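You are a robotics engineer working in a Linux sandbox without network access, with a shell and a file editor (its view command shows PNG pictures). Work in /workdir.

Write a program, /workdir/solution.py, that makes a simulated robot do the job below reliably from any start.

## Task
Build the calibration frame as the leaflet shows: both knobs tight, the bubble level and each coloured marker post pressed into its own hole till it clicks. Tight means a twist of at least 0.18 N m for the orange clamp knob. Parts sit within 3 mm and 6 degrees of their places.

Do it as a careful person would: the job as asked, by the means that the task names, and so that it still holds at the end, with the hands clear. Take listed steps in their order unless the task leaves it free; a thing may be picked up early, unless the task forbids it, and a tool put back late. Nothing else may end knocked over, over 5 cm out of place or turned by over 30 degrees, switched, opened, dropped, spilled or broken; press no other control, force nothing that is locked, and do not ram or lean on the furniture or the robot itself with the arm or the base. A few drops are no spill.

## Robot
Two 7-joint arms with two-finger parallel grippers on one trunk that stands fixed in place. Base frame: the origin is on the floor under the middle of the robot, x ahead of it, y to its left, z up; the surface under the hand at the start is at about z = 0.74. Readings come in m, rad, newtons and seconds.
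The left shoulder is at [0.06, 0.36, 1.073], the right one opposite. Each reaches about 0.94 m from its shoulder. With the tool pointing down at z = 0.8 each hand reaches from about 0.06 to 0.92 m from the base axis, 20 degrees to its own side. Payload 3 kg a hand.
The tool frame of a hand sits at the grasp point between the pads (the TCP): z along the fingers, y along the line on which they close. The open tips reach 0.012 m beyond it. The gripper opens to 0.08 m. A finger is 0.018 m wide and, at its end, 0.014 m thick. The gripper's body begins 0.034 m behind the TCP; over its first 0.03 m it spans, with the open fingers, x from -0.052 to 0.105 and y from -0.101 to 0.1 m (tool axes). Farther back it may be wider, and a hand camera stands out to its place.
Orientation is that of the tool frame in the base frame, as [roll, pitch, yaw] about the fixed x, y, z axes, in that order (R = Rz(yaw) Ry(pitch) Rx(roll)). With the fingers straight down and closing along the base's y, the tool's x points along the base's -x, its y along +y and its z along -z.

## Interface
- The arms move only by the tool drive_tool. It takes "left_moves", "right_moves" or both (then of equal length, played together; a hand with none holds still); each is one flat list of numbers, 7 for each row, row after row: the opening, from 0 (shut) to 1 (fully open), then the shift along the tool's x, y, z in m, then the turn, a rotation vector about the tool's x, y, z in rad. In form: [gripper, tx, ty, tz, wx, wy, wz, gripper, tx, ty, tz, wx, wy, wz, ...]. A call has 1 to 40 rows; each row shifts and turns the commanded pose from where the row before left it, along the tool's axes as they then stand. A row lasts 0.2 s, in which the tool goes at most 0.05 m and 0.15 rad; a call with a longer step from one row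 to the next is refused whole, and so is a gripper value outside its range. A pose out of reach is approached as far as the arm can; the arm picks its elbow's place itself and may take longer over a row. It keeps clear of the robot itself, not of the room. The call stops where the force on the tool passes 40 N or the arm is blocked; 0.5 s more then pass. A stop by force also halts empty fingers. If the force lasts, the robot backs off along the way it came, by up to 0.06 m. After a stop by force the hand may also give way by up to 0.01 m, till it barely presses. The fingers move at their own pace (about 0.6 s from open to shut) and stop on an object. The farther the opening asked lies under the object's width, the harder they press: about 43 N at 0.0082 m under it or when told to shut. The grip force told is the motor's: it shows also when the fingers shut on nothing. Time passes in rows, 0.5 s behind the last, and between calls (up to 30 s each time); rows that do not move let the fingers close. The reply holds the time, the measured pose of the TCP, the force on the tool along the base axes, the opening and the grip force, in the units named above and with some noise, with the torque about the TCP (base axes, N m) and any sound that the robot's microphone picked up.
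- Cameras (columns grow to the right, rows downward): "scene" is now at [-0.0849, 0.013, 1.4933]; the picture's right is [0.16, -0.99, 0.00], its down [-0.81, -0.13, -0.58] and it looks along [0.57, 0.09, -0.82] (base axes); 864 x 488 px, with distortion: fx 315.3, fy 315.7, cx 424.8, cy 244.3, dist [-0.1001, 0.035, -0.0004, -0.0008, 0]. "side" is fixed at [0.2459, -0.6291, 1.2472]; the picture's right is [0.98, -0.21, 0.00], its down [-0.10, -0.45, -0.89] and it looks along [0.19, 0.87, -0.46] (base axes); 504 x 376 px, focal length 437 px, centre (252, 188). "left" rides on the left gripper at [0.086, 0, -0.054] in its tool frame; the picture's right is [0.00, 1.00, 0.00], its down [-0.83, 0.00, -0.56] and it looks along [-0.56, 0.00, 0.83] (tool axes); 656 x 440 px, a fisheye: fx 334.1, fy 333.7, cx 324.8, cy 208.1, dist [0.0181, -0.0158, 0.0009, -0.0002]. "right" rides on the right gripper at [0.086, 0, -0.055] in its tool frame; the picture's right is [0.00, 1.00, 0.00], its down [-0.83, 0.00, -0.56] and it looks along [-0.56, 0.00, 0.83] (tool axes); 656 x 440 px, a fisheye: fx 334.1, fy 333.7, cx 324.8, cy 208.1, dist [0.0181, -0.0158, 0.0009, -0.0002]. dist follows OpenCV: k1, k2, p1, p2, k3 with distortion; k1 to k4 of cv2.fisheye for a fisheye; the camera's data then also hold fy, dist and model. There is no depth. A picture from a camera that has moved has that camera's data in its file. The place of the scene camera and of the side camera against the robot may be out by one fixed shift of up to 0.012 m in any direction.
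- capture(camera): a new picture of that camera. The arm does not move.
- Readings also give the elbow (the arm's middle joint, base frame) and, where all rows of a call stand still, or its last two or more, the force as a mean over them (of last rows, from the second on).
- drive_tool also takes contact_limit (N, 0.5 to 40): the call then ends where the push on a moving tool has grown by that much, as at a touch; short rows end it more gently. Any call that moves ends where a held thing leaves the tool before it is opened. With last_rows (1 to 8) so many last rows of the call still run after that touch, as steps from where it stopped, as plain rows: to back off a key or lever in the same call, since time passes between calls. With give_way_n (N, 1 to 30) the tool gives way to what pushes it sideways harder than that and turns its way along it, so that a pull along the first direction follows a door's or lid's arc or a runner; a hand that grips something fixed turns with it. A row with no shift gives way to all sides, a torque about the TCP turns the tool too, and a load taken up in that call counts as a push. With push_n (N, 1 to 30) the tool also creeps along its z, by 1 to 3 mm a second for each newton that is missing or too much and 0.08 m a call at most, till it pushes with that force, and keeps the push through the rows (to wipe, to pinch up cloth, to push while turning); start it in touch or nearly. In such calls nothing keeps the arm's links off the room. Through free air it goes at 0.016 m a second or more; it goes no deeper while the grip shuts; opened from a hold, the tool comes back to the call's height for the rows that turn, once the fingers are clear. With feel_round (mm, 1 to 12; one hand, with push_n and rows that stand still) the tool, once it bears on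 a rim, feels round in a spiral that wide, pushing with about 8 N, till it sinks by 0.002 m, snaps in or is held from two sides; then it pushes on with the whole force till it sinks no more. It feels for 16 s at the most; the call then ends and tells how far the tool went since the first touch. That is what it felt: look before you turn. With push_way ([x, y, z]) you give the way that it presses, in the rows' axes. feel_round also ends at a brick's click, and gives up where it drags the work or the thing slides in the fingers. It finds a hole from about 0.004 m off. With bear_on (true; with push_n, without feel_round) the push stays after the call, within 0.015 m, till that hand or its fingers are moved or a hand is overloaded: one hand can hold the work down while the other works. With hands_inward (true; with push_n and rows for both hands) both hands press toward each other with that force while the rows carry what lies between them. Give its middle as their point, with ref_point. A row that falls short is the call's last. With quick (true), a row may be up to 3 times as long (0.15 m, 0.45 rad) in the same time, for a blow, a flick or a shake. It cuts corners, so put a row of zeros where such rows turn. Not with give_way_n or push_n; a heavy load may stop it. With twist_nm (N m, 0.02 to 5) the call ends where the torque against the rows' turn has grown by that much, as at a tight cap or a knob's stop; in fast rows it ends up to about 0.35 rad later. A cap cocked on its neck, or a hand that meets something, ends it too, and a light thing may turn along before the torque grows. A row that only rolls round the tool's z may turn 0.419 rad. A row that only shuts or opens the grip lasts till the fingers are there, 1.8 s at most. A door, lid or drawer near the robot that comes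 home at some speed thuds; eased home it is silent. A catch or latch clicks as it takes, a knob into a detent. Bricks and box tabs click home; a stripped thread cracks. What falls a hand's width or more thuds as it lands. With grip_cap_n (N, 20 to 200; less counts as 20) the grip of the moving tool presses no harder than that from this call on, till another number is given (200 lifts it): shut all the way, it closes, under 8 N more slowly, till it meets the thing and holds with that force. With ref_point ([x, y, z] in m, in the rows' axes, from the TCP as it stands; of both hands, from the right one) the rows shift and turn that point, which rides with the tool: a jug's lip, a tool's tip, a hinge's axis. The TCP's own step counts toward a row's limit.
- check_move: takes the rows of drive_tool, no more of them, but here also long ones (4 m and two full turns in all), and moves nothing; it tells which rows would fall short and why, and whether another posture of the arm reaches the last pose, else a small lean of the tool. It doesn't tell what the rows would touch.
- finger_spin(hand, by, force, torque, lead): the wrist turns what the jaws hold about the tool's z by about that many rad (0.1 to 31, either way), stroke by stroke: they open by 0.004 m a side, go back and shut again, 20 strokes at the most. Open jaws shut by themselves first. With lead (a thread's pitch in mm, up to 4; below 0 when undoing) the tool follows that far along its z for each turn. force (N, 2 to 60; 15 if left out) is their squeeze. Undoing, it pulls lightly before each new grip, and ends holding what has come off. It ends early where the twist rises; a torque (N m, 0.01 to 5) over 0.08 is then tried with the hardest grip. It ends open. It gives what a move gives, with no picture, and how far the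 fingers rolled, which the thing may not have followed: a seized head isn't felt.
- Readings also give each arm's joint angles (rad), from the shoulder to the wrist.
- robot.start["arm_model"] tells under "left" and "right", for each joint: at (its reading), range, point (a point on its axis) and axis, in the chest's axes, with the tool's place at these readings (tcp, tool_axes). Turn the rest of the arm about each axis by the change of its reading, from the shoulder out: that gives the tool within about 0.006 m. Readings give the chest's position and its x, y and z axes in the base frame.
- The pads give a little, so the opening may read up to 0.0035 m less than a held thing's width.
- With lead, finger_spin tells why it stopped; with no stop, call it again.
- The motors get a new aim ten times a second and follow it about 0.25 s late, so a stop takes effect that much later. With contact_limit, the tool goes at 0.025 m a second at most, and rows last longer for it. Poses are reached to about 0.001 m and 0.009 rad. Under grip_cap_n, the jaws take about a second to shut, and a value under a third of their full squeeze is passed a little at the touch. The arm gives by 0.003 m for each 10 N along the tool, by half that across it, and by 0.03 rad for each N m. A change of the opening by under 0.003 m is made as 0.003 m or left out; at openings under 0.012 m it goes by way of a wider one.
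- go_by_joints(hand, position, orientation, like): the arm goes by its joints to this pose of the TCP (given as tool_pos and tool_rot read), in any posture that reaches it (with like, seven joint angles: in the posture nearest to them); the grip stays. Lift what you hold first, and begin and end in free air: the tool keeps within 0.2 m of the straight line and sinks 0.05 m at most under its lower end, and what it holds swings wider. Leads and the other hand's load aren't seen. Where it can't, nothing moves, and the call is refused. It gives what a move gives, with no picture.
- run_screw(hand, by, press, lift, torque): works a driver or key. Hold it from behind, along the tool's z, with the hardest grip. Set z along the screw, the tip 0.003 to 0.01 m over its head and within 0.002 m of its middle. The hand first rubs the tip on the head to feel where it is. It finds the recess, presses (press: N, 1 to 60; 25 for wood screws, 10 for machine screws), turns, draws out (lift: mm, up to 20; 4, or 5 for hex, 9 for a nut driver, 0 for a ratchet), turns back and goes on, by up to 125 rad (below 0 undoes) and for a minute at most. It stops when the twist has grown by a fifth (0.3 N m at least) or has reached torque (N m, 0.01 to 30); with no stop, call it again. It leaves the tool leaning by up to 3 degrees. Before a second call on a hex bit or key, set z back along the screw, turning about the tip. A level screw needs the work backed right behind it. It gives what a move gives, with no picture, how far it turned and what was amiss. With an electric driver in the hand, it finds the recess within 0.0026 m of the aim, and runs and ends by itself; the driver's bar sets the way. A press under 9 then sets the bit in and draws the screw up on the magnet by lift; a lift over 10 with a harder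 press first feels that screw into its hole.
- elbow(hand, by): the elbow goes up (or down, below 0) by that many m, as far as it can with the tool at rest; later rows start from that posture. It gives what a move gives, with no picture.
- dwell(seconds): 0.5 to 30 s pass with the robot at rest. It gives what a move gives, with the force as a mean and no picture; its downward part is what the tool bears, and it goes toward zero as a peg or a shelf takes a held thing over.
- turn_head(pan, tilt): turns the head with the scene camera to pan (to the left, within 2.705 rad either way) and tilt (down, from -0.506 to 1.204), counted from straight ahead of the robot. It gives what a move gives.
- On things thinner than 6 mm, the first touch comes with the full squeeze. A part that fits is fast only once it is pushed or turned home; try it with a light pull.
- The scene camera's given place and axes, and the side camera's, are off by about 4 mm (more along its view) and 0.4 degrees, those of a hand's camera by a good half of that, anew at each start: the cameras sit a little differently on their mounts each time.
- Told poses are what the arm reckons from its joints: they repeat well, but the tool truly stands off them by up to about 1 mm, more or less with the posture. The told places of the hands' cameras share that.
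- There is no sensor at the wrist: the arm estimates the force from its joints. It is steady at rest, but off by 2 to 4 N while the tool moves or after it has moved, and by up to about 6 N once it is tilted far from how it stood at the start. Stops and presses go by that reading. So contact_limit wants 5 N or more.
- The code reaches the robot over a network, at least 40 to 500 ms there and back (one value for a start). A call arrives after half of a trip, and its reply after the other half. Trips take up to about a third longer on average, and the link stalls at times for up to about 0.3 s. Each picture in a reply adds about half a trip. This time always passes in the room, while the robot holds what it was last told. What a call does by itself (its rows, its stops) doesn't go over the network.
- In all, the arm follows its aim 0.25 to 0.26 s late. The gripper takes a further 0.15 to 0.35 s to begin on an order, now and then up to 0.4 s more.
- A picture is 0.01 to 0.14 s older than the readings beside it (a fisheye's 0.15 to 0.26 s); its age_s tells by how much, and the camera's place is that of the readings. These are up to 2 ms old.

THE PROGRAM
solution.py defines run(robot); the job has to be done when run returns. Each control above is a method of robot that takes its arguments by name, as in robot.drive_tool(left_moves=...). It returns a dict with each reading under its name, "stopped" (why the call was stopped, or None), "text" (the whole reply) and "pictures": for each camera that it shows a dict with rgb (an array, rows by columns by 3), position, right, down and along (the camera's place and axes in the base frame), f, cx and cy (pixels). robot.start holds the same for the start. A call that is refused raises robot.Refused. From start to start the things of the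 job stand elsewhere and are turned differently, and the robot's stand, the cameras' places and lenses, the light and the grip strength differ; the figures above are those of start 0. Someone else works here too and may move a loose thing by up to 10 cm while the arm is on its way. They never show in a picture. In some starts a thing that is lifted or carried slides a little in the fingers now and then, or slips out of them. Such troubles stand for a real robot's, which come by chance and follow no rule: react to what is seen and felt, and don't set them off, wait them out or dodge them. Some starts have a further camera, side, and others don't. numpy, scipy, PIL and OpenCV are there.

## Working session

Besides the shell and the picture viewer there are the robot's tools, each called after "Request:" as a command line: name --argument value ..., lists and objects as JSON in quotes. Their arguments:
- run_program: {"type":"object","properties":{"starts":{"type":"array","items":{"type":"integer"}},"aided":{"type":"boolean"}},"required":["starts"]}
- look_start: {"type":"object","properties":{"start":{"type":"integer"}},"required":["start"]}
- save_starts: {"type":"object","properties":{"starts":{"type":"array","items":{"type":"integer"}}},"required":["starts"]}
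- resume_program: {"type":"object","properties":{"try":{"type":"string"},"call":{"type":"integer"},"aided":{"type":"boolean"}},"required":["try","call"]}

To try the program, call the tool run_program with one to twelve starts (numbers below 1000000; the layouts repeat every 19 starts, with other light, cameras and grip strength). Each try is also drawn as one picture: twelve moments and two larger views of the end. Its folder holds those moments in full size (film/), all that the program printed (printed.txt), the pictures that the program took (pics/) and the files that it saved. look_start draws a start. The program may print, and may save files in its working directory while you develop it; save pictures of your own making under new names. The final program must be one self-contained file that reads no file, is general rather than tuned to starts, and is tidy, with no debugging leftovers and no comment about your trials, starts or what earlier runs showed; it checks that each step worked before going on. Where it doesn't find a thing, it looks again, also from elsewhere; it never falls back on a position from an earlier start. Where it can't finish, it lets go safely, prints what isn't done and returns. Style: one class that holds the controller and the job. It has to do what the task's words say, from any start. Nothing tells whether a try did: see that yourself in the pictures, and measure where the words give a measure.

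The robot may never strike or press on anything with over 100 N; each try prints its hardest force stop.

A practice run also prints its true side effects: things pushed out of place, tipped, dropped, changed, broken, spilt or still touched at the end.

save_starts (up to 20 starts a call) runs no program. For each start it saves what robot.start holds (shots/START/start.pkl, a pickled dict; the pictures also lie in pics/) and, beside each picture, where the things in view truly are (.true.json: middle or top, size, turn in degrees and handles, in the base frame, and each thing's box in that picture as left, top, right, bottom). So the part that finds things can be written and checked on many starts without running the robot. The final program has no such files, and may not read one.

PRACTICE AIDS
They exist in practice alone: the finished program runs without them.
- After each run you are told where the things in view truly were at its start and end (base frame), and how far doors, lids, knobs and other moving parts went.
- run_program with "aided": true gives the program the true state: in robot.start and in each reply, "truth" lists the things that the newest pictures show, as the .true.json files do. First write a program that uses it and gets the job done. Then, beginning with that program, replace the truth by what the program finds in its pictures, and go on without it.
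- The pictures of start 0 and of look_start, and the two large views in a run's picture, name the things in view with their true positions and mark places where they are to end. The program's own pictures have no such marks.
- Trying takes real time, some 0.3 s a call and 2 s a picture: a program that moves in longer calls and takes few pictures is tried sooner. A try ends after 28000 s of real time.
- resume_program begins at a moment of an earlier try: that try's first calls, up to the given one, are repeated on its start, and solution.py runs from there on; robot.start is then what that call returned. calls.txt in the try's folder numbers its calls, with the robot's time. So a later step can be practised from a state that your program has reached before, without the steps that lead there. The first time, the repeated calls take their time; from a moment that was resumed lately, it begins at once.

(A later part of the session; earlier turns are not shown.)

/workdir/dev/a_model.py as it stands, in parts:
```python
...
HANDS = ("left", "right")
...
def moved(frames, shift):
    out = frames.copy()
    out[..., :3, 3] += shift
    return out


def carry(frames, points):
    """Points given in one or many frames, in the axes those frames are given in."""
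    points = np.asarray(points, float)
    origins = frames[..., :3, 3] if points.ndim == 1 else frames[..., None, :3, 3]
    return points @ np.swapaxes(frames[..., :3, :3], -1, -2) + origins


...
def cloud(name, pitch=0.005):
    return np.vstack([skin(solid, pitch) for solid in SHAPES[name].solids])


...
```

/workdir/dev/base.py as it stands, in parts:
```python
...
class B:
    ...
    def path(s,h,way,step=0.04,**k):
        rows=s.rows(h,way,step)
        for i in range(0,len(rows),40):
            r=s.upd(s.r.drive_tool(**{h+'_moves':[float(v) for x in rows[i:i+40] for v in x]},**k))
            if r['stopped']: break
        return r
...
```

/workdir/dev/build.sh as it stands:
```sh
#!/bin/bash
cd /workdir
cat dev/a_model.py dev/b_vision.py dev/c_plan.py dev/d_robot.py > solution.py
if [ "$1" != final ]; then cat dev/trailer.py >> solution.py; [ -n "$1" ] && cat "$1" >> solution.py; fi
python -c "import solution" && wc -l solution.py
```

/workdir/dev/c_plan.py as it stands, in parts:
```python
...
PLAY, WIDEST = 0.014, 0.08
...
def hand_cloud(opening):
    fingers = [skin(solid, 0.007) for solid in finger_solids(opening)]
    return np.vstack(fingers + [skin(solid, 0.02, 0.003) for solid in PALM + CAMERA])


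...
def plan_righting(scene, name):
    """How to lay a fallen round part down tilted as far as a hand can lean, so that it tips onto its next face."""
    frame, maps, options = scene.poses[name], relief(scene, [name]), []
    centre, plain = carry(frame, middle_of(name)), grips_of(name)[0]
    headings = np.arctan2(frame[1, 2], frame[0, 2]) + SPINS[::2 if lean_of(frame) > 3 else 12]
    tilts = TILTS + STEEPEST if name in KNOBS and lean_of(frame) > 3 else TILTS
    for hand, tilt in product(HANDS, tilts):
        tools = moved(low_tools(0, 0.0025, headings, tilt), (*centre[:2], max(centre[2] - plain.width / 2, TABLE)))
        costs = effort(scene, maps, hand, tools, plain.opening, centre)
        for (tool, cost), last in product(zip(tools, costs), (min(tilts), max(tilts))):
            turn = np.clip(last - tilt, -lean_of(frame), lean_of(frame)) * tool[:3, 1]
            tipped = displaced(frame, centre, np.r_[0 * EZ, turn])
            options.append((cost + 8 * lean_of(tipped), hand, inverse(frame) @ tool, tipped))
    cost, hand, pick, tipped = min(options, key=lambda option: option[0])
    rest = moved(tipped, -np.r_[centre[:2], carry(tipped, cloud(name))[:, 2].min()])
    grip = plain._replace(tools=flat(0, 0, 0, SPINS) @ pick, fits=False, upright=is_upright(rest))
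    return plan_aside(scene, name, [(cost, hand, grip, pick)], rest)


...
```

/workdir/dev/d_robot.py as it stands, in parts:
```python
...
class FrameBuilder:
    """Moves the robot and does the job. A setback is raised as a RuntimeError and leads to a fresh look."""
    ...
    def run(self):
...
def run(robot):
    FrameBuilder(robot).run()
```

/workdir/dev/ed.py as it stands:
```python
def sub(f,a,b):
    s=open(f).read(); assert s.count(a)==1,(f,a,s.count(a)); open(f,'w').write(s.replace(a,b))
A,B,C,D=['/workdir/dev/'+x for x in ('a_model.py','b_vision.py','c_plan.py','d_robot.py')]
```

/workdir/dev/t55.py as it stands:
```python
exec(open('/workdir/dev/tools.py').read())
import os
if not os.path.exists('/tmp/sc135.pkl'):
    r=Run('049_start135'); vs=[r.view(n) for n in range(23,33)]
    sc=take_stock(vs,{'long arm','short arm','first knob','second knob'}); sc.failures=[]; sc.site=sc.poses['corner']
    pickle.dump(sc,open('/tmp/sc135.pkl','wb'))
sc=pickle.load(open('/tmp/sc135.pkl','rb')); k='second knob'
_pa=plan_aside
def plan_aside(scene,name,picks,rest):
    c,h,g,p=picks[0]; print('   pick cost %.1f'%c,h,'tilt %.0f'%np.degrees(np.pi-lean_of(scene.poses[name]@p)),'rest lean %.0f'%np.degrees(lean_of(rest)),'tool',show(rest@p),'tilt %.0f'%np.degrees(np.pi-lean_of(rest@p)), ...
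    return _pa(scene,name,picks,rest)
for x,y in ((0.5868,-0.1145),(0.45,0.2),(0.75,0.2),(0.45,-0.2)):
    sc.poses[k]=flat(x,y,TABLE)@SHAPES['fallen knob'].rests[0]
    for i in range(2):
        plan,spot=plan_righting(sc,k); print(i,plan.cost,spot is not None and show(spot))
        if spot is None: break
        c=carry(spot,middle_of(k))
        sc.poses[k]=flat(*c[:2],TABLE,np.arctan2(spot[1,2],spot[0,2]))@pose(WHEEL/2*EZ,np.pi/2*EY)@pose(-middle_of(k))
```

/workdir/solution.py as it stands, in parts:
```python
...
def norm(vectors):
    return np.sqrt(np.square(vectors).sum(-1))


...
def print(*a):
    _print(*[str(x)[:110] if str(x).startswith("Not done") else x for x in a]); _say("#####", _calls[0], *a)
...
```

```bash
cd /workdir; python - <<'E'
import sys; sys.path.insert(0,'/workdir/dev')
from ed import *
sub(C,'''    rest = moved(tipped, -np.r_[centre[:2], carry(tipped, cloud(name))[:, 2].min()])
''','''    lowest = min(carry(tipped, cloud(name))[:, 2].min(), carry(tipped @ pick, hand_cloud(WIDEST))[:, 2].min() - 0.0005)
    rest = moved(tipped, -np.r_[centre[:2], lowest])
''')
E
python dev/t55.py;  awk 'length>120 {print FILENAME": "FNR}' dev/[abcd]_*.py
cat > dev/m_res.py <<'E'
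def _main(b):
    b.placed = {"long arm", "short arm", "first knob", "second knob"}
    for h in HANDS: b.openings[h] = max(b.reading[h + "_opening"], 0.033)
    old = FrameBuilder.tighten
    def stop(self):
        old(self); raise KeyError("stop after tightening")
    FrameBuilder.tighten = stop
    b.run()
SETBACKS = 3
E
dev/build.sh dev/m_res.py
```

```text
   pick cost 14.8 right tilt 25 rest lean 106 tool [ -4.75   8.22  21.06 125.51 -72.46  57.56] tilt 49 clear 4.7
0 38.27027711277527 [714.48  76.82 756.65 -75.25  75.25 -20.94]
   pick cost 4.9 left tilt 15 rest lean 30 tool [  -1.12   -0.65   15.36 -151.46  -40.58  -62.26] tilt 45 clear 0.5
1 6.585115976657346 [ 720.87  103.23  746.51   27.78   21.32 -102.22]
   pick cost 14.4 left tilt 28 rest lean 103 tool [   4.89   -8.47   20.86  -67.1  -116.21  -30.77] tilt 49 clear 4.5
0 35.8400495317028 [ 543.22  314.43  756.28   -0.   -118.59  -81.37]
   pick cost 2.8 left tilt 25 rest lean 20 tool [   1.05   -1.82   15.36  -69.33 -120.08  -28.5 ] tilt 45 clear 0.5
1 4.159140577130944 [541.14 318.03 744.75 -21.01  12.13 118.56]
   pick cost 14.4 left tilt 28 rest lean 103 tool [   4.89   -8.47   20.86  -67.1  -116.21  -30.77] tilt 49 clear 4.5
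0 35.620011481224964 [674.43 176.78 756.28  90.69  90.69  98.15]
   pick cost 2.9 left tilt 25 rest lean 20 tool [  -1.82   -1.05   15.36 -151.46  -40.58  -62.26] tilt 45 clear 0.5
1 4.27981808250865 [698.03 138.86 744.75  -5.26  19.64  29.69]
   pick cost 14.4 right tilt 28 rest lean 103 tool [   4.89    8.47   20.86   67.1  -116.21   30.77] tilt 49 clear 4.5
0 37.91311078726625 [ 713.78   78.33  756.28 -106.05   43.93  -72.15]
   pick cost 5.4 left tilt 15 rest lean 30 tool [  -1.25   -0.34   15.36 -160.04  -21.07  -65.79] tilt 45 clear 0.5
1 6.90817249881044 [718.33  97.1  746.51 -15.91  27.56  58.53]
2056 solution.py
```

Request:
resume_program --try "runs/049_start135" --call 179

```text
start 135: the program ran to its end; ended at 1008 s after 261 calls; force stops 1, the hardest at 40 N; side effects: none; picture: runs/050_start135/film.png
truly, at the start (base frame, m): steel corner piece middle [0.632, 0.019, 0.758], turned -174.0 degrees; long frame arm middle [0.672, 0.282, 0.753], turned 60.0 degrees; short frame arm middle [0.505, 0.021, 0.753], turned 100.0 degrees; orange clamp knob middle [0.524, 0.234, 0.746], turned 82.0 degrees; orange clamp knob middle [0.786, 0.149, 0.746], turned -162.0 degrees; bubble level middle [0.834, -0.157, 0.75], turned 131.0 degrees; yellow marker post middle [0.583, -0.136, 0.748], turned 20.0 degrees; red marker post middle [0.597, -0.28, 0.791], turned 180.0 degrees; green marker post middle [0.573, -0.38, 0.748], turned -121.0 degrees; blue marker post middle [0.693, -0.28, 0.797], turned 180.0 degrees; white marker post middle [0.741, -0.28, 0.785], turned 180.0 degrees; white spacer middle [0.545, -0.575, 0.753], turned -90.0 degrees; battery pack middle [0.635, -0.6, 0.751], turned -90.0 degrees; white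 spacer middle [0.545, -0.63, 0.753], turned -90.0 degrees; motor board middle [0.725, -0.6, 0.749], turned -90.0 degrees; calibration frame leaflet middle [0.942, 0.106, 0.873], turned -89.0 degrees
truly, at the end (base frame, m): steel corner piece middle [0.586, -0.019, 0.759], turned 115.0 degrees; long frame arm middle [0.569, 0.088, 0.753], turned 115.0 degrees; short frame arm middle [0.537, -0.077, 0.753], turned -154.0 degrees; orange clamp knob middle [0.564, -0.063, 0.772], turned -12.0 degrees; orange clamp knob middle [0.597, 0.029, 0.772], turned 94.0 degrees; bubble level middle [0.834, -0.157, 0.75], turned 131.0 degrees; yellow marker post middle [0.608, -0.195, 0.749], turned -58.0 degrees; red marker post middle [0.597, -0.28, 0.791], turned 180.0 degrees; green marker post middle [0.573, -0.38, 0.748], turned -121.0 degrees; blue marker post middle [0.693, -0.28, 0.797], turned 180.0 degrees; white marker post middle [0.741, -0.28, 0.785], turned 180.0 degrees; calibration frame leaflet middle [0.942, 0.106, 0.873], turned -89.0 degrees; white spacer middle [0.545, -0.575, 0.753], turned -90.0 degrees; white spacer middle [0.545, -0.63, 0.753], turned -90.0 degrees
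Traceback (most recent call last):
  File "solution.py", line 2040, in run
    globals().get("_main", lambda b: b.run())(b)
    ~~~~~~~~~~~~~~~~~~~~~~~~~~~~~~~~~~~~~~~~~^^^
  File "solution.py", line 2055, in _main
    b.run()
    ~~~~~^^
  File "solution.py", line 1937, in run
    self.advance()
    ~~~~~~~~~~~~^^
  File "solution.py", line 1905, in advance
    return self.tighten()
           ~~~~~~~~~~~~^^
  File "solution.py", line 2053, in stop
    old(self); raise KeyError("stop after tightening")
               ^^^^^^^^^^^^^^^^^^^^^^^^^^^^^^^^^^^^^^^
KeyError: 'stop after tightening'

calls 261 pics 32 sim 1008 real 1046 cpu 61 asides 2
```

```bash
cd /workdir; cut -c1-190 runs/050_start135/log.txt | head -70
```

```text
0 362s survey()
37 420s set_aside(second knob)
37 420s  take(second knob,plan(1.0 right right w0.0274))
      fit p10 second 0.80 [1.2, -2.0, -0.1] [-0.0, -0.0, 0.0]
      fit p10 fallen 0.87 [0.0, -0.0, -0.1] [-0.0, -0.0, 0.0]
      fit p10 fallen 0.87 [-0.9, 2.9, -0.0] [-0.0, -0.0, -0.0]
41 456s set_aside(second knob)
41 456s  take(second knob,plan(38.5 right right w0.0274))
      fit p11 fallen 0.76 [-1.1, 3.2, 0.0] [0.0, -0.0, -0.0]
      fit p11 fallen 0.76 [-0.0, -0.0, 0.0] [0.0, 0.0, -0.0]
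      fit p11 fallen 0.66 [1.3, -4.2, -0.0] [0.0, 0.0, 0.0]
50    lower(right,0.7573,0.0050,[-0.0, -0.0, 1.0]) -> -0.0000  z=17.3 F=[-0.3, 0.7, 2.4] o=40.9 g=0.1
52   close_on(right,<[586.5, -114.8, 757.3] y-74 t28>,.) -> None  z=17.6 F=[-0.4, 1.2, 2.0] o=26.1 g=38.0
53 470s  put_down(<[698.2, -113.8, 756.3] y-168 t77>,plan(38.5 right right w0.0274))
60   lower(right,0.7607) -> 0.0005  z=21.2 F=[-0.7, 0.3, 0.2] o=26.1 g=38.2
62 484s   survey()
100 546s take(second knob,plan(0.0 right right w0.0274))
      fit p22 second 0.87 [-0.7, 0.7, 0.0] [-0.0, 0.0, 0.0]
      fit p22 fallen 0.87 [0.0, 0.0, -0.0] [-0.0, 0.0, 0.0]
      fit p22 fallen 0.87 [0.8, 2.9, 0.1] [0.0, 0.0, 0.0]
106   lower(right,0.7545,0.0050,[0.0, -0.0, 1.0]) -> -0.0007  z=13.8 F=[0.0, 0.5, 2.0] o=41.3 g=0.1
107  close_on(right,<[690.4, -97.7, 754.5] y-105 t0>,.) -> None  z=13.6 F=[0.1, 0.4, 1.9] o=26.7 g=38.0
108 580s fit_held(second knob)
      held p23 second knob 0.94 [-0.9, -0.6, -0.5] [0.0, 1.3, -0.0]
114  measure_load(.) -> 0.0020 
      fit p23 corner+long a+short  0.73 [-1.0, 1.1, 0.2] [0.1, 0.1, 0.0]
120  lower(right,0.7826) -> 0.0028  z=45.4 F=[0.1, -0.4, 0.7] o=26.4 g=37.6
127 623s  confirm(second knob,right)
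      fit p24 corner+long a+short  0.79 [-0.3, -0.5, 0.1] [0.0, -0.0, -0.1]
      fit p24 second 0.87 [0.5, 0.1, 1.5] [-0.0, -0.0, -0.0]
129 624s tighten()
      fit p25 corner+long a+short  0.77 [0.9, -0.5, -0.1] [0.0, -0.0, -0.1]
141   lower(left,0.7708,0.0050,[-0.0007, -0.0003, 1.0]) -> 0.0006  z=31.4 F=[-0.2, -0.6, 1.0] o=41.3 g=0.0
143  close_on(left,<[525.9, 175.0, 770.8] y116 t25>,.) -> None  z=30.3 F=[0.9, 0.1, 1.5] o=25.7 g=34.9
      fit p26 corner+long a+short  0.78 [-0.9, 0.8, 0.3] [-0.2, -0.0, -0.1]
151   lower(right,0.7820,0.0050,[0.0002, 0.0001, 1.0]) -> -0.0006  z=41.4 F=[-1.6, -0.1, 0.3] o=40.9 g=0.0
153  close_on(right,<[596.7, 30.4, 782.0] y-64 t0>,.) -> None  z=41.6 F=[-1.9, 0.8, 0.8] o=27.1 g=37.7
162 740s  square(long arm,right)
      fit p27 corner+long a+short  0.78 [0.2, 0.5, 0.2] [-0.1, -0.0, 0.0]
167   lower(right,0.7815,0.0050) -> -0.0003  z=41.2 F=[-0.3, 2.0, 0.4] o=35.6 g=0.0
  tw 1 1 1
201 825s  confirm(first knob,right)
      fit p28 corner+long a+short  0.78 [-0.2, -0.7, 0.0] [0.0, -0.0, -0.3]
      fit p28 first  0.83 [0.2, -0.7, -2.6] [0.0, 0.0, 0.0]
      fit p29 corner+long a+short  0.81 [0.1, -0.6, 0.0] [0.1, -0.0, 0.1]
210   lower(right,0.7822,0.0050,[-0.0011, -0.0002, 1.0]) -> -0.0001  z=42.1 F=[-0.9, 1.0, -0.8] o=41.6 g=0.0
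211  close_on(right,<[564.1, -61.6, 782.2] y-80 t0>,.) -> None  z=42.0 F=[-2.4, 0.1, -0.6] o=26.7 g=38.2
220 919s  square(short arm,right)
      fit p30 corner+long a+short  0.81 [0.0, 0.1, -0.1] [0.0, -0.0, 0.0]
225   lower(right,0.7823,0.0050) -> 0.0003  z=42.6 F=[-0.8, 0.8, 0.2] o=35.6 g=0.1
  tw 1 1 1
254 999s  confirm(second knob,right)
      fit p31 corner+long a+short  0.81 [0.1, -0.3, 0.1] [0.0, -0.0, -0.2]
      fit p31 second 0.83 [0.8, 0.2, -2.5] [-0.0, -0.0, -0.0]
##### 261 Traceback (most recent call last):
  File "solution.py", line 2040, in run
    globals().get("_main", lambda b: b.run())(b)
    ~~~~~~~~~~~~~~~~~~~~~~~~~~~~~~~~~~~~~~~~~^^^
  File "solution.py", line 2055, in _main
    b.run()
    ~~~~~^^
  File "solution.py", line 1937, in run
    self.advance()
    ~~~~~~~~~~~~^^
  File "solution.py", line 1905, in advance
    return self.tighten()
           ~~~~~~~~~~~~^^
  File "solution.py", line 2053, in stop
    old(self); raise KeyError("stop after tightening")
               ^^^^^^^^^^^^^^^^^^^^^^^^^^^^^^^^^^^^^^^
```

View /workdir/runs/050_start135/film.png

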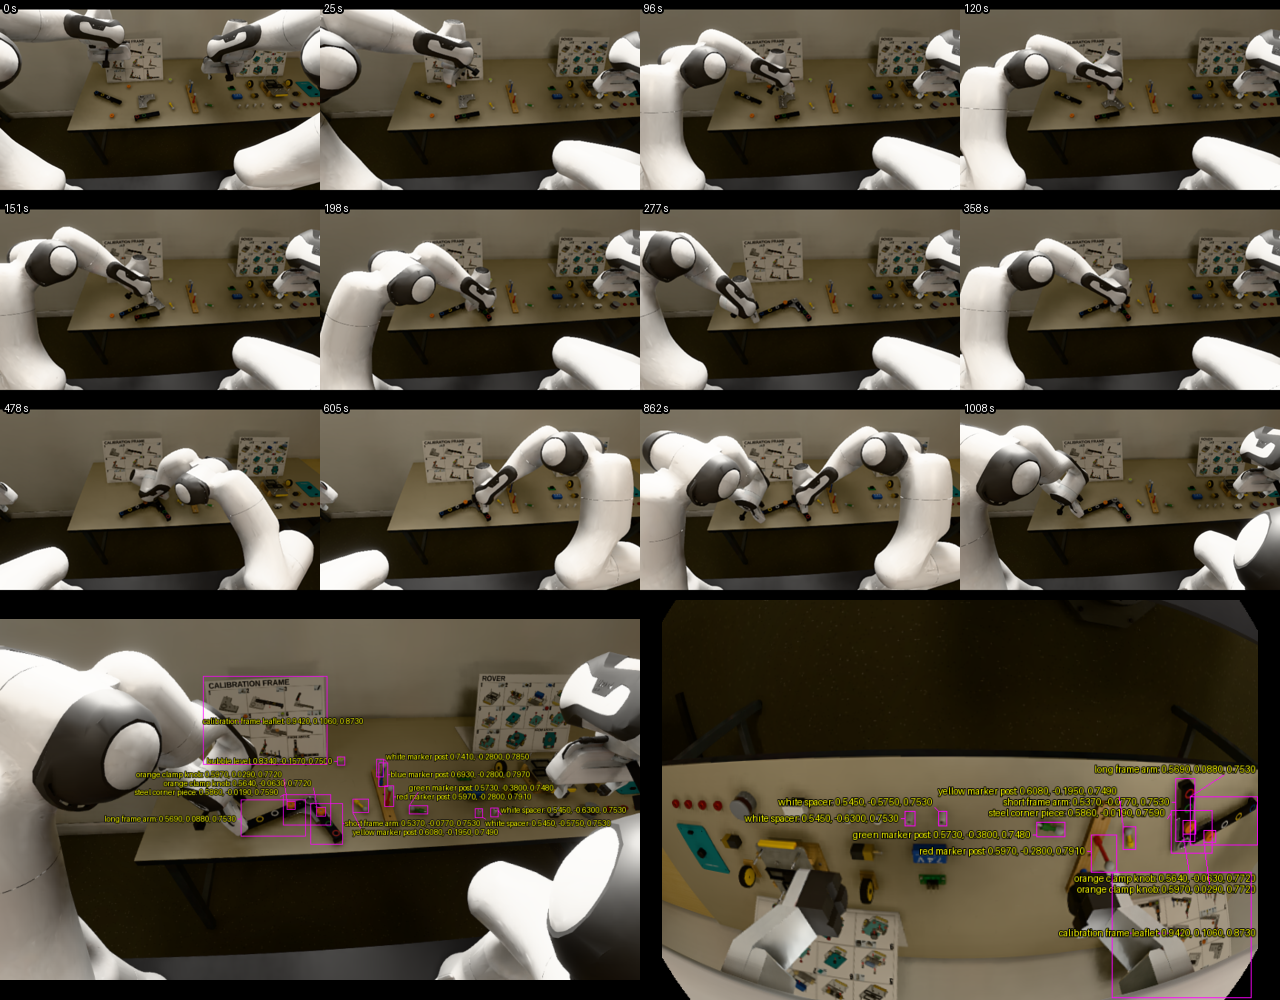

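```bash
cd /workdir; mkdir -p dev/bak12; cp dev/[abcd]_*.py dev/bak12/; dev/build.sh final; python - <<'E'
import ast,re
src=open('/workdir/solution.py').read(); t=ast.parse(src)
names=[n.name for n in ast.walk(t) if isinstance(n,(ast.FunctionDef,ast.ClassDef))]
names+=[x.id for n in t.body if isinstance(n,ast.Assign) for tg in n.targets for x in ast.walk(tg) if isinstance(x,ast.Name)]
print('unused:',[n for n in set(names) if len(re.findall(r'\b%s\b'%n,src))<2])
print('long:',[i for i,l in enumerate(src.split('\n'),1) if len(l)>120])
print(re.findall(r'.*(?:open\(|pickle|truth|trial|print\().*',src))
E
cp solution.py dev/final_v1.py
```

```text
1956 solution.py
unused: ['__init__']
long: []
['def footprint(name):', '    return distances({name: scene.poses[name]})[cell_of(carry(sites, footprint(name)))].min(-1) < margin', '    costs[room[cell_of(carry(sites, footprint("level")))].min(1) < 0.02] = np.inf', '                print(f"Setback: {setback}.")', '        print("Not done: " + "; ".join(self.open_points() or ["the last check"]) + ".")']
```

Request:
run_program --starts '[140,141,142,143,144,145,146,147,148,149,150,154]'

```text
start 140: the program ran to its end; ended at 1370 s after 637 calls; force stops 0; side effects: none; picture: runs/051_start140/film.png
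truly, at the start (base frame, m): steel corner piece middle [0.605, 0.124, 0.758], turned 84.0 degrees; long frame arm middle [0.574, 0.416, 0.753], turned -150.0 degrees; short frame arm middle [0.628, 0.257, 0.753], turned 4.0 degrees; orange clamp knob middle [0.5, 0.159, 0.746], turned 52.0 degrees; orange clamp knob middle [0.647, -0.046, 0.746], turned 85.0 degrees; bubble level middle [0.436, -0.258, 0.75], turned -63.0 degrees; yellow marker post middle [0.488, 0.077, 0.748], turned -16.0 degrees; red marker post middle [0.547, -0.18, 0.791], turned 180.0 degrees; green marker post middle [0.556, -0.019, 0.748], turned 32.0 degrees; blue marker post middle [0.643, -0.18, 0.797], turned 180.0 degrees; white marker post middle [0.691, -0.18, 0.785], turned 180.0 degrees; motor board middle [0.675, -0.5, 0.749], turned -90.0 degrees; battery pack middle [0.585, -0.5, 0.751], turned -90.0 degrees; white spacer middle [0.495, -0.475, 0.753], turned -90.0 degrees
truly, at the end (base frame, m): steel corner piece middle [0.587, 0.119, 0.759], turned -46.0 degrees; long frame arm middle [0.637, 0.023, 0.753], turned -46.0 degrees; short frame arm middle [0.615, 0.189, 0.753], turned 44.0 degrees; orange clamp knob middle [0.594, 0.168, 0.772], turned 38.0 degrees; orange clamp knob middle [0.592, 0.07, 0.772], turned 91.0 degrees; bubble level middle [0.544, 0.12, 0.764], turned -33.0 degrees; yellow marker post middle [0.666, -0.006, 0.791], turned -72.0 degrees; red marker post middle [0.657, 0.23, 0.803], turned -165.0 degrees; green marker post middle [0.628, 0.202, 0.785], turned -51.0 degrees; blue marker post middle [0.703, -0.044, 0.809], turned -151.0 degrees; white marker post middle [0.631, 0.03, 0.797], turned -151.0 degrees; white spacer middle [0.495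, -0.53, 0.753], turned -90.0 degrees; white spacer middle [0.495, -0.475, 0.753], turned -90.0 degrees

start 141: the program ran to its end; ended at 1253 s after 670 calls; force stops 0; side effects: none; picture: runs/051_start141/film.png
truly, at the start (base frame, m): steel corner piece middle [0.594, 0.12, 0.758], turned 74.0 degrees; long frame arm middle [0.68, 0.448, 0.753], turned 105.0 degrees; short frame arm middle [0.495, 0.305, 0.753], turned 32.0 degrees; orange clamp knob middle [0.532, -0.047, 0.746], turned -165.0 degrees; orange clamp knob middle [0.47, 0.154, 0.746], turned 30.0 degrees; bubble level middle [0.679, -0.018, 0.75], turned -30.0 degrees; yellow marker post middle [0.479, 0.081, 0.748], turned 124.0 degrees; red marker post middle [0.547, -0.18, 0.791], turned 180.0 degrees; green marker post middle [0.633, -0.081, 0.748], turned 174.0 degrees; blue marker post middle [0.643, -0.18, 0.797], turned 180.0 degrees; white marker post middle [0.691, -0.18, 0.785], turned 180.0 degrees; white spacer middle [0.495, -0.475, 0.753], turned -90.0 degrees; battery pack middle [0.585, -0.5, 0.751], turned -90.0 degrees; motor board middle [0.675, -0.5, 0.749], turned -90.0 degrees; white spacer middle [0.495, -0.53, 0.753], turned -90.0 degrees; calibration frame leaflet middle [0.846, 0.145, 0.873], turned -88.0 degrees
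truly, at the end (base frame, m): steel corner piece middle [0.569, 0.207, 0.759], turned -76.0 degrees; long frame arm middle [0.565, 0.098, 0.753], turned -76.0 degrees; short frame arm middle [0.628, 0.254, 0.753], turned 15.0 degrees; orange clamp knob middle [0.549, 0.162, 0.772], turned 163.0 degrees; orange clamp knob middle [0.598, 0.246, 0.772], turned 71.0 degrees; bubble level middle [0.532, 0.228, 0.764], turned -46.0 degrees; yellow marker post middle [0.575, 0.059, 0.791], turned -54.0 degrees; red marker post middle [0.684, 0.269, 0.803], turned 164.0 degrees; green marker post middle [0.645, 0.258, 0.785], turned -50.0 degrees; blue marker post middle [0.588, 0.007, 0.809], turned -151.0 degrees; white marker post middle [0.563, 0.107, 0.797], turned -166.0 degrees; white spacer middle [0.495, -0.53, 0.753], turned -90.0 degrees; white spacer middle [0.495, -0.475, 0.753], turned -90.0 degrees

start 142: the program ran to its end; ended at 1675 s after 828 calls; force stops 1, the hardest at 40 N; side effects: none; picture: runs/051_start142/film.png
truly, at the start (base frame, m): steel corner piece middle [0.703, 0.021, 0.758], turned -94.0 degrees; long frame arm middle [0.799, 0.193, 0.753], turned -148.0 degrees; short frame arm middle [0.672, 0.383, 0.753], turned 116.0 degrees; orange clamp knob middle [0.537, 0.007, 0.746], turned -105.0 degrees; orange clamp knob middle [0.826, -0.041, 0.746], turned 118.0 degrees; bubble level middle [0.804, -0.222, 0.75], turned -65.0 degrees; yellow marker post middle [0.812, -0.111, 0.748], turned 41.0 degrees; red marker post middle [0.647, -0.28, 0.791], turned 180.0 degrees; green marker post middle [0.668, -0.343, 0.748], turned 96.0 degrees; blue marker post middle [0.743, -0.28, 0.797], turned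 180.0 degrees; white marker post middle [0.791, -0.28, 0.785], turned 180.0 degrees; white spacer middle [0.595, -0.575, 0.753], turned -90.0 degrees
truly, at the end (base frame, m): steel corner piece middle [0.634, 0.014, 0.759], turned 118.0 degrees; long frame arm middle [0.612, 0.119, 0.753], turned 118.0 degrees; short frame arm middle [0.588, -0.045, 0.753], turned -152.0 degrees; orange clamp knob middle [0.643, 0.062, 0.772], turned 180.0 degrees; orange clamp knob middle [0.615, -0.032, 0.772], turned 130.0 degrees; bubble level middle [0.676, 0.001, 0.764], turned -37.0 degrees; yellow marker post middle [0.593, 0.155, 0.791], turned -73.0 degrees; red marker post middle [0.536, -0.073, 0.803], turned 167.0 degrees; green marker post middle [0.572, -0.054, 0.785], turned -97.0 degrees; blue marker post middle [0.568, 0.202, 0.809], turned -145.0 degrees; white marker post middle [0.617, 0.111, 0.797], turned -137.0 degrees

start 143: the program ran to its end; ended at 1382 s after 755 calls; force stops 1, the hardest at 40 N; side effects: none; picture: runs/051_start143/film.png
truly, at the start (base frame, m): steel corner piece middle [0.592, -0.007, 0.758], turned -172.0 degrees; long frame arm middle [0.687, 0.248, 0.753], turned 73.0 degrees; short frame arm middle [0.488, 0.175, 0.753], turned -157.0 degrees; orange clamp knob middle [0.67, -0.175, 0.746], turned -10.0 degrees; orange clamp knob middle [0.491, -0.059, 0.746], turned 173.0 degrees; bubble level middle [0.723, -0.092, 0.75], turned -44.0 degrees; yellow marker post middle [0.743, -0.261, 0.748], turned 107.0 degrees; red marker post middle [0.547, -0.33, 0.791], turned 180.0 degrees; green marker post middle [0.492, -0.175, 0.748], turned 172.0 degrees; blue marker post middle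 [0.643, -0.33, 0.797], turned 180.0 degrees; white marker post middle [0.691, -0.33, 0.785], turned 180.0 degrees; calibration frame leaflet middle [0.911, -0.056, 0.873], turned -96.0 degrees; white spacer middle [0.495, -0.625, 0.753], turned -90.0 degrees
truly, at the end (base frame, m): steel corner piece middle [0.62, -0.043, 0.759], turned 134.0 degrees; long frame arm middle [0.569, 0.052, 0.753], turned 134.0 degrees; short frame arm middle [0.591, -0.113, 0.753], turned -136.0 degrees; orange clamp knob middle [0.613, -0.092, 0.772], turned -27.0 degrees; orange clamp knob middle [0.615, 0.006, 0.772], turned 117.0 degrees; bubble level middle [0.663, -0.044, 0.764], turned -30.0 degrees; yellow marker post middle [0.541, 0.081, 0.791], turned -79.0 degrees; red marker post middle [0.549, -0.153, 0.803], turned -151.0 degrees; green marker post middle [0.578, -0.126, 0.785], turned -95.0 degrees; blue marker post middle [0.504, 0.119, 0.809], turned -135.0 degrees; white marker post middle [0.576, 0.045, 0.797], turned -136.0 degrees; white spacer middle [0.495, -0.625, 0.753], turned -90.0 degrees; white spacer middle [0.495, -0.68, 0.753], turned -90.0 degrees
Setback: the long arm slipped out of the fingers.

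start 144: the program ran to its end; ended at 1536 s after 868 calls; force stops 0; side effects: none; picture: runs/051_start144/film.png
truly, at the start (base frame, m): steel corner piece middle [0.749, 0.132, 0.758], turned -86.0 degrees; long frame arm middle [0.688, 0.358, 0.753], turned -167.0 degrees; short frame arm middle [0.781, 0.276, 0.753], turned -170.0 degrees; orange clamp knob middle [0.676, -0.046, 0.746], turned -116.0 degrees; orange clamp knob middle [0.623, 0.002, 0.746], turned -170.0 degrees; bubble level middle [0.573, -0.107, 0.75], turned 126.0 degrees; yellow marker post middle [0.6, 0.079, 0.748], turned 82.0 degrees; red marker post middle [0.647, -0.23, 0.791], turned 180.0 degrees; green marker post middle [0.787, 0.018, 0.748], turned -93.0 degrees; blue marker post middle [0.743, -0.23, 0.797], turned -180.0 degrees; white marker post middle [0.791, -0.23, 0.785], turned -180.0 degrees
truly, at the end (base frame, m): steel corner piece middle [0.59, 0.149, 0.759], turned -91.0 degrees; long frame arm middle [0.557, 0.046, 0.753], turned -91.0 degrees; short frame arm middle [0.659, 0.179, 0.753], turned -1.0 degrees; orange clamp knob middle [0.559, 0.111, 0.772], turned -152.0 degrees; orange clamp knob middle [0.629, 0.179, 0.772], turned 156.0 degrees; bubble level middle [0.56, 0.18, 0.764], turned 154.0 degrees; yellow marker post middle [0.556, 0.005, 0.791], turned -68.0 degrees; red marker post middle [0.717, 0.178, 0.803], turned 71.0 degrees; green marker post middle [0.677, 0.178, 0.785], turned 72.0 degrees; blue marker post middle [0.556, -0.048, 0.809], turned -152.0 degrees; white marker post middle [0.557, 0.055, 0.797], turned 178.0 degrees
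Setback: the level slipped out of the fingers.
Setback: the green post is not where it was.
Setback: the red post does not show on its seat.

start 145: the program ran to its end; ended at 1285 s after 634 calls; force stops 0; side effects: none; picture: runs/051_start145/film.png
truly, at the start (base frame, m): steel corner piece middle [0.54, 0.066, 0.758], turned 174.0 degrees; long frame arm middle [0.494, 0.399, 0.753], turned -113.0 degrees; short frame arm middle [0.634, 0.319, 0.753], turned -96.0 degrees; orange clamp knob middle [0.654, 0.047, 0.746], turned -146.0 degrees; orange clamp knob middle [0.736, -0.176, 0.746], turned 153.0 degrees; bubble level middle [0.48, -0.063, 0.75], turned -120.0 degrees; yellow marker post middle [0.45, 0.209, 0.748], turned 53.0 degrees; red marker post middle [0.497, -0.13, 0.791], turned 180.0 degrees; green marker post middle [0.641, 0.165, 0.748], turned 84.0 degrees; blue marker post middle [0.593, -0.13, 0.797], turned 180.0 degrees; white marker post middle [0.641, -0.13, 0.785], turned 180.0 degrees; calibration frame leaflet middle [0.831, 0.248, 0.873], turned -89.0 degrees; white spacer middle [0.445, -0.425, 0.753], turned -90.0 degrees
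truly, at the end (base frame, m): steel corner piece middle [0.511, 0.048, 0.759], turned 90.0 degrees; long frame arm middle [0.541, 0.152, 0.753], turned 90.0 degrees; short frame arm middle [0.442, 0.018, 0.753], turned 180.0 degrees; orange clamp knob middle [0.541, 0.087, 0.772], turned 139.0 degrees; orange clamp knob middle [0.472, 0.018, 0.772], turned -155.0 degrees; bubble level middle [0.541, 0.018, 0.764], turned -104.0 degrees; yellow marker post middle [0.541, 0.192, 0.791], turned 86.0 degrees; red marker post middle [0.383, 0.018, 0.803], turned 165.0 degrees; green marker post middle [0.423, 0.018, 0.785], turned 76.0 degrees; blue marker post middle [0.541, 0.245, 0.809], turned 165.0 degrees; white marker post middle [0.541, 0.142, 0.797], turned -150.0 degrees; white spacer middle [0.445, -0.48, 0.753], turned -90.0 degrees; white spacer middle [0.445, -0.425, 0.753], turned -90.0 degrees; gear motor middle [0.535, -0.573, 0.752], turned 90.0 degrees; battery pack middle [0.535, -0.45, 0.751], turned -90.0 degrees

start 146: the program ran to its end; ended at 1429 s after 789 calls; force stops 0; side effects: none; picture: runs/051_start146/film.png
truly, at the start (base frame, m): steel corner piece middle [0.596, 0.149, 0.758], turned -162.0 degrees; long frame arm middle [0.69, 0.429, 0.753], turned 173.0 degrees; short frame arm middle [0.603, 0.348, 0.753], turned 176.0 degrees; orange clamp knob middle [0.556, 0.035, 0.746], turned 131.0 degrees; orange clamp knob middle [0.63, -0.04, 0.746], turned -28.0 degrees; bubble level middle [0.673, 0.019, 0.75], turned -30.0 degrees; yellow marker post middle [0.831, -0.182, 0.748], turned 55.0 degrees; red marker post middle [0.597, -0.18, 0.791], turned 180.0 degrees; green marker post middle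 [0.644, -0.243, 0.748], turned -167.0 degrees; blue marker post middle [0.693, -0.18, 0.797], turned 180.0 degrees; white marker post middle [0.741, -0.18, 0.785], turned 180.0 degrees; rover chassis middle [0.681, -0.8, 0.797], turned -90.0 degrees; gear motor middle [0.635, -0.623, 0.752], turned 90.0 degrees; white spacer middle [0.545, -0.53, 0.753], turned -90.0 degrees; white spacer middle [0.545, -0.475, 0.753], turned -90.0 degrees; calibration frame leaflet middle [0.842, 0.09, 0.873], turned -98.0 degrees
truly, at the end (base frame, m): steel corner piece middle [0.542, 0.211, 0.759], turned -61.0 degrees; long frame arm middle [0.565, 0.106, 0.753], turned -61.0 degrees; short frame arm middle [0.587, 0.271, 0.753], turned 29.0 degrees; orange clamp knob middle [0.561, 0.257, 0.772], turned -146.0 degrees; orange clamp knob middle [0.534, 0.163, 0.772], turned -59.0 degrees; bubble level middle [0.5, 0.223, 0.764], turned -46.0 degrees; yellow marker post middle [0.585, 0.07, 0.791], turned -71.0 degrees; red marker post middle [0.638, 0.3, 0.803], turned 19.0 degrees; green marker post middle [0.603, 0.28, 0.785], turned -55.0 degrees; blue marker post middle [0.611, 0.024, 0.809], turned -151.0 degrees; white marker post middle [0.561, 0.114, 0.797], turned -152.0 degrees; white spacer middle [0.545, -0.53, 0.753], turned -90.0 degrees; white spacer middle [0.545, -0.475, 0.753], turned -90.0 degrees
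Setback: the red post slipped out of the fingers.

start 147: the program ran to its end; ended at 1278 s after 753 calls; force stops 0; side effects: none; picture: runs/051_start147/film.png
truly, at the start (base frame, m): steel corner piece middle [0.58, 0.288, 0.758], turned 122.0 degrees; long frame arm middle [0.707, 0.167, 0.753], turned -85.0 degrees; short frame arm middle [0.768, 0.22, 0.753], turned -81.0 degrees; orange clamp knob middle [0.575, -0.03, 0.746], turned -155.0 degrees; orange clamp knob middle [0.537, 0.117, 0.746], turned -170.0 degrees; bubble level middle [0.633, 0.103, 0.75], turned -167.0 degrees; yellow marker post middle [0.772, -0.08, 0.748], turned 26.0 degrees; red marker post middle [0.597, -0.18, 0.791], turned 180.0 degrees; green marker post middle [0.681, -0.039, 0.748], turned 69.0 degrees; blue marker post middle [0.693, -0.18, 0.797], turned 180.0 degrees; white marker post middle [0.741, -0.18, 0.785], turned 180.0 degrees
truly, at the end (base frame, m): steel corner piece middle [0.545, 0.134, 0.759], turned -91.0 degrees; long frame arm middle [0.512, 0.031, 0.753], turned -91.0 degrees; short frame arm middle [0.614, 0.163, 0.753], turned -1.0 degrees; orange clamp knob middle [0.514, 0.097, 0.772], turned 125.0 degrees; orange clamp knob middle [0.584, 0.164, 0.772], turned -165.0 degrees; bubble level middle [0.515, 0.166, 0.764], turned -154.0 degrees; yellow marker post middle [0.511, -0.01, 0.791], turned 86.0 degrees; red marker post middle [0.673, 0.162, 0.803], turned -91.0 degrees; green marker post middle [0.633, 0.163, 0.785], turned 94.0 degrees; blue marker post middle [0.51, -0.063, 0.809], turned -152.0 degrees; white marker post middle [0.512, 0.04, 0.797], turned 179.0 degrees; white spacer middle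 [0.545, -0.53, 0.753], turned -90.0 degrees; white spacer middle [0.545, -0.475, 0.753], turned -90.0 degrees
Setback: the corner slipped out of the fingers.

start 148: the program ran to its end; ended at 1285 s after 754 calls; force stops 0; side effects: none; picture: runs/051_start148/film.png
truly, at the start (base frame, m): steel corner piece middle [0.603, 0.296, 0.758], turned 70.0 degrees; long frame arm middle [0.56, 0.513, 0.753], turned -167.0 degrees; short frame arm middle [0.487, 0.137, 0.753], turned 161.0 degrees; orange clamp knob middle [0.45, -0.024, 0.746], turned 78.0 degrees; orange clamp knob middle [0.417, 0.249, 0.746], turned -78.0 degrees; bubble level middle [0.388, 0.014, 0.75], turned -174.0 degrees; yellow marker post middle [0.619, 0.126, 0.748], turned -73.0 degrees; red marker post middle [0.497, -0.13, 0.791], turned 180.0 degrees; green marker post middle [0.577, -0.185, 0.748], turned 69.0 degrees; blue marker post middle [0.593, -0.13, 0.797], turned -180.0 degrees; white marker post middle [0.641, -0.13, 0.785], turned -180.0 degrees; calibration frame leaflet middle [0.872, 0.063, 0.873], turned -96.0 degrees; motor board middle [0.625, -0.45, 0.749], turned -90.0 degrees; battery pack middle [0.535, -0.45, 0.751], turned -90.0 degrees; white spacer middle [0.445, -0.425, 0.753], turned -90.0 degrees; white spacer middle [0.445, -0.48, 0.753], turned -90.0 degrees
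truly, at the end (base frame, m): steel corner piece middle [0.662, 0.046, 0.759], turned 90.0 degrees; long frame arm middle [0.693, 0.15, 0.753], turned 90.0 degrees; short frame arm middle [0.593, 0.015, 0.753], turned -180.0 degrees; orange clamp knob middle [0.693, 0.085, 0.772], turned 54.0 degrees; orange clamp knob middle [0.624, 0.016, 0.772], turned -99.0 degrees; bubble level middle [0.693, 0.016, 0.764], turned -157.0 degrees; yellow marker post middle [0.693, 0.191, 0.791], turned 50.0 degrees; red marker post middle [0.535, 0.015, 0.803], turned 165.0 degrees; green marker post middle [0.575, 0.015, 0.785], turned 81.0 degrees; blue marker post middle [0.693, 0.244, 0.809], turned 165.0 degrees; white marker post middle [0.693, 0.141, 0.797], turned -150.0 degrees; white spacer middle [0.445, -0.48, 0.753], turned -90.0 degrees; white spacer middle [0.445, -0.425, 0.753], turned -90.0 degrees; gear motor middle [0.535, -0.573, 0.752], turned 90.0 degrees; battery pack middle [0.535, -0.45, 0.751], turned -90.0 degrees
Setback: the yellow post slipped out of the fingers.
Setback: the left hand got stuck on its way.

start 149: the program ran to its end; ended at 1337 s after 747 calls; force stops 0; side effects: none; picture: runs/051_start149/film.png
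truly, at the start (base frame, m): steel corner piece middle [0.552, 0.224, 0.758], turned 107.0 degrees; long frame arm middle [0.638, 0.335, 0.753], turned 179.0 degrees; short frame arm middle [0.708, 0.146, 0.753], turned -127.0 degrees; orange clamp knob middle [0.436, 0.183, 0.746], turned -27.0 degrees; orange clamp knob middle [0.436, 0.086, 0.746], turned 119.0 degrees; bubble level middle [0.542, 0.0, 0.75], turned -62.0 degrees; yellow marker post middle [0.511, -0.091, 0.748], turned -180.0 degrees; red marker post middle [0.547, -0.18, 0.791], turned 180.0 degrees; green marker post middle [0.634, -0.063, 0.748], turned -101.0 degrees; blue marker post middle [0.643, -0.18, 0.797], turned 180.0 degrees; white marker post middle [0.691, -0.18, 0.785], turned 180.0 degrees; battery pack middle [0.585, -0.5, 0.751], turned -90.0 degrees; white spacer middle [0.495, -0.475, 0.753], turned -90.0 degrees; motor board middle [0.675, -0.5, 0.749], turned -90.0 degrees; white spacer middle [0.495, -0.53, 0.753], turned -90.0 degrees; calibration frame leaflet middle [0.897, 0.021, 0.873], turned -92.0 degrees
truly, at the end (base frame, m): steel corner piece middle [0.586, 0.136, 0.759], turned -122.0 degrees; long frame arm middle [0.504, 0.064, 0.753], turned -123.0 degrees; short frame arm middle [0.66, 0.125, 0.753], turned -32.0 degrees; orange clamp knob middle [0.635, 0.141, 0.772], turned -70.0 degrees; orange clamp knob middle [0.539, 0.12, 0.772], turned 54.0 degrees; bubble level middle [0.576, 0.178, 0.764], turned -50.0 degrees; yellow marker post middle [0.482, 0.03, 0.791], turned -79.0 degrees; red marker post middle [0.71, 0.094, 0.803], turned 86.0 degrees; green marker post middle [0.676, 0.115, 0.785], turned -56.0 degrees; blue marker post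 middle [0.454, -0.015, 0.809], turned -144.0 degrees; white marker post middle [0.509, 0.072, 0.797], turned -153.0 degrees; white spacer middle [0.495, -0.53, 0.753], turned -90.0 degrees; white spacer middle [0.495, -0.475, 0.753], turned -90.0 degrees

start 150: the program ran to its end; ended at 1251 s after 746 calls; force stops 0; side effects: none; picture: runs/051_start150/film.png
truly, at the start (base frame, m): steel corner piece middle [0.537, -0.048, 0.758], turned 51.0 degrees; long frame arm middle [0.629, 0.3, 0.753], turned -98.0 degrees; short frame arm middle [0.53, 0.246, 0.753], turned -76.0 degrees; orange clamp knob middle [0.372, -0.075, 0.746], turned -137.0 degrees; orange clamp knob middle [0.574, -0.464, 0.746], turned -163.0 degrees; bubble level middle [0.496, -0.199, 0.75], turned 56.0 degrees; yellow marker post middle [0.661, -0.101, 0.748], turned 84.0 degrees; red marker post middle [0.497, -0.33, 0.791], turned 180.0 degrees; green marker post middle [0.411, -0.179, 0.748], turned 9.0 degrees; blue marker post middle [0.593, -0.33, 0.797], turned 180.0 degrees; white marker post middle [0.641, -0.33, 0.785], turned 180.0 degrees; white spacer middle [0.445, -0.625, 0.753], turned -90.0 degrees; calibration frame leaflet middle [0.84, 0.042, 0.873], turned -101.0 degrees; battery pack middle [0.535, -0.65, 0.751], turned -90.0 degrees; white spacer middle [0.445, -0.68, 0.753], turned -90.0 degrees; motor board middle [0.625, -0.65, 0.749], turned -90.0 degrees
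truly, at the end (base frame, m): steel corner piece middle [0.552, -0.083, 0.759], turned 74.0 degrees; long frame arm middle [0.609, 0.009, 0.753], turned 74.0 degrees; short frame arm middle [0.478, -0.094, 0.753], turned 165.0 degrees; orange clamp knob middle [0.507, -0.102, 0.772], turned 133.0 degrees; orange clamp knob middle [0.592, -0.054, 0.772], turned 177.0 degrees; bubble level middle [0.573, -0.12, 0.764], turned 71.0 degrees; yellow marker post middle [0.62, 0.048, 0.791], turned 78.0 degrees; red marker post middle [0.421, -0.079, 0.803], turned -90.0 degrees; green marker post middle [0.46, -0.089, 0.785], turned -102.0 degrees; blue marker post middle [0.634, 0.099, 0.809], turned -135.0 degrees; white marker post middle [0.607, 0.0, 0.797], turned -147.0 degrees; white spacer middle [0.445, -0.625, 0.753], turned -90.0 degrees; white spacer middle [0.445, -0.68, 0.753], turned -90.0 degrees; battery pack middle [0.535, -0.65, 0.751], turned -90.0 degrees

start 154: the program ran to its end; ended at 1182 s after 663 calls; force stops 1, the hardest at 40 N; side effects: none; picture: runs/051_start154/film.png
truly, at the start (base frame, m): steel corner piece middle [0.632, 0.019, 0.758], turned -174.0 degrees; long frame arm middle [0.672, 0.282, 0.753], turned 60.0 degrees; short frame arm middle [0.505, 0.021, 0.753], turned 100.0 degrees; orange clamp knob middle [0.524, 0.234, 0.746], turned 82.0 degrees; orange clamp knob middle [0.786, 0.149, 0.746], turned -162.0 degrees; bubble level middle [0.834, -0.157, 0.75], turned 131.0 degrees; yellow marker post middle [0.583, -0.136, 0.748], turned 20.0 degrees; red marker post middle [0.597, -0.28, 0.791], turned 180.0 degrees; green marker post middle [0.573, -0.38, 0.748], turned -121.0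 degrees; blue marker post middle [0.693, -0.28, 0.797], turned 180.0 degrees; white marker post middle [0.741, -0.28, 0.785], turned 180.0 degrees; white spacer middle [0.545, -0.575, 0.753], turned -90.0 degrees; white spacer middle [0.545, -0.63, 0.753], turned -90.0 degrees; battery pack middle [0.635, -0.6, 0.751], turned -90.0 degrees; motor board middle [0.725, -0.6, 0.749], turned -90.0 degrees
truly, at the end (base frame, m): steel corner piece middle [0.591, -0.017, 0.759], turned 119.0 degrees; long frame arm middle [0.568, 0.088, 0.753], turned 119.0 degrees; short frame arm middle [0.546, -0.077, 0.753], turned -151.0 degrees; orange clamp knob middle [0.572, -0.063, 0.772], turned 32.0 degrees; orange clamp knob middle [0.599, 0.031, 0.772], turned 110.0 degrees; bubble level middle [0.632, -0.029, 0.764], turned 176.0 degrees; yellow marker post middle [0.548, 0.124, 0.791], turned -70.0 degrees; red marker post middle [0.494, -0.106, 0.803], turned -166.0 degrees; green marker post middle [0.529, -0.086, 0.785], turned -86.0 degrees; blue marker post middle [0.523, 0.17, 0.809], turned -136.0 degrees; white marker post middle [0.572, 0.08, 0.797], turned -137.0 degrees; white spacer middle [0.545, -0.575, 0.753], turned -90.0 degrees; white spacer middle [0.545, -0.63, 0.753], turned -90.0 degrees
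```

```bash
cd /workdir; cmp solution.py dev/final_v1.py && echo same; ls runs/051_start148; head -3 runs/051_start148/calls.txt; cat runs/051_start148/printed.txt | cut -c1-200 | head
python - <<'E'
import numpy as np
# corner middle, yaw; long, short middles; knobs; level; yellow, red, green, blue, white
R={140:[(587,119),-46,(637,23),(615,189),(594,168),(592,70),(544,120),(666,-6),(657,230),(628,202),(703,-44),(631,30)],
141:[(569,207),-76,(565,98),(628,254),(549,162),(598,246),(532,228),(575,59),(684,269),(645,258),(588,7),(563,107)],
142:[(634,14),118,(612,119),(588,-45),(643,62),(615,-32),(676,1),(593,155),(536,-73),(572,-54),(568,202),(617,111)],
143:[(620,-43),134,(569,52),(591,-113),(613,-92),(615,6),(663,-44),(541,81),(549,-153),(578,-126),(504,119),(576,45)],
144:[(590,149),-91,(557,46),(659,179),(559,111),(629,179),(560,180),(556,5),(717,178),(677,178),(556,-48),(557,55)],
145:[(511,48),90,(541,152),(442,18),(541,87),(472,18),(541,18),(541,192),(383,18),(423,18),(541,245),(541,142)],
146:[(542,211),-61,(565,106),(587,271),(561,257),(534,163),(500,223),(585,70),(638,300),(603,280),(611,24),(561,114)],
147:[(545,134),-91,(512,31),(614,163),(514,97),(584,164),(515,166),(511,-10),(673,162),(633,163),(510,-63),(512,40)],
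148:[(662,46),90,(693,150),(593,15),(693,85),(624,16),(693,16),(693,191),(535,15),(575,15),(693,244),(693,141)],
149:[(586,136),-122,(504,64),(660,125),(635,141),(539,120),(576,178),(482,30),(710,94),(676,115),(454,-15),(509,72)],
150:[(552,-83),74,(609,9),(478,-94),(507,-102),(592,-54),(573,-120),(620,48),(421,-79),(460,-89),(634,99),(607,0)],
154:[(591,-17),119,(568,88),(546,-77),(572,-63),(599,31),(632,-29),(548,124),(494,-106),(529,-86),(523,170),(572,80)]}
seats=np.array([(134.5,0),(0,99.5),(69,0),(0,69),(0,0),(175,0),(0,158),(0,118),(228,0),(125,0)])
for s,(c,a,*P) in R.items():
    a=np.radians(a); M=np.array([[np.cos(a),-np.sin(a)],[np.sin(a),np.cos(a)]])
    L=(np.array(P)-c)@M+30.5
    if L[2,0]<L[3,0]: L[[2,3]]=L[[3,2]]
    print(s,'worst %.1f mm'%np.linalg.norm(L-seats,axis=1).max())
E
```

```text
same
calls.txt
film
film.png
pics
printed.txt
solution.py
1 1.0 s drive_tool
2 2.1 s drive_tool
3 4.3 s drive_tool
Setback: the yellow post slipped out of the fingers.
Setback: the left hand got stuck on its way.
140 worst 0.8 mm
141 worst 2.1 mm
142 worst 1.2 mm
143 worst 1.5 mm
144 worst 1.2 mm
145 worst 0.7 mm
146 worst 1.1 mm
147 worst 1.1 mm
148 worst 0.7 mm
149 worst 1.6 mm
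150 worst 1.8 mm
154 worst 1.2 mm
```

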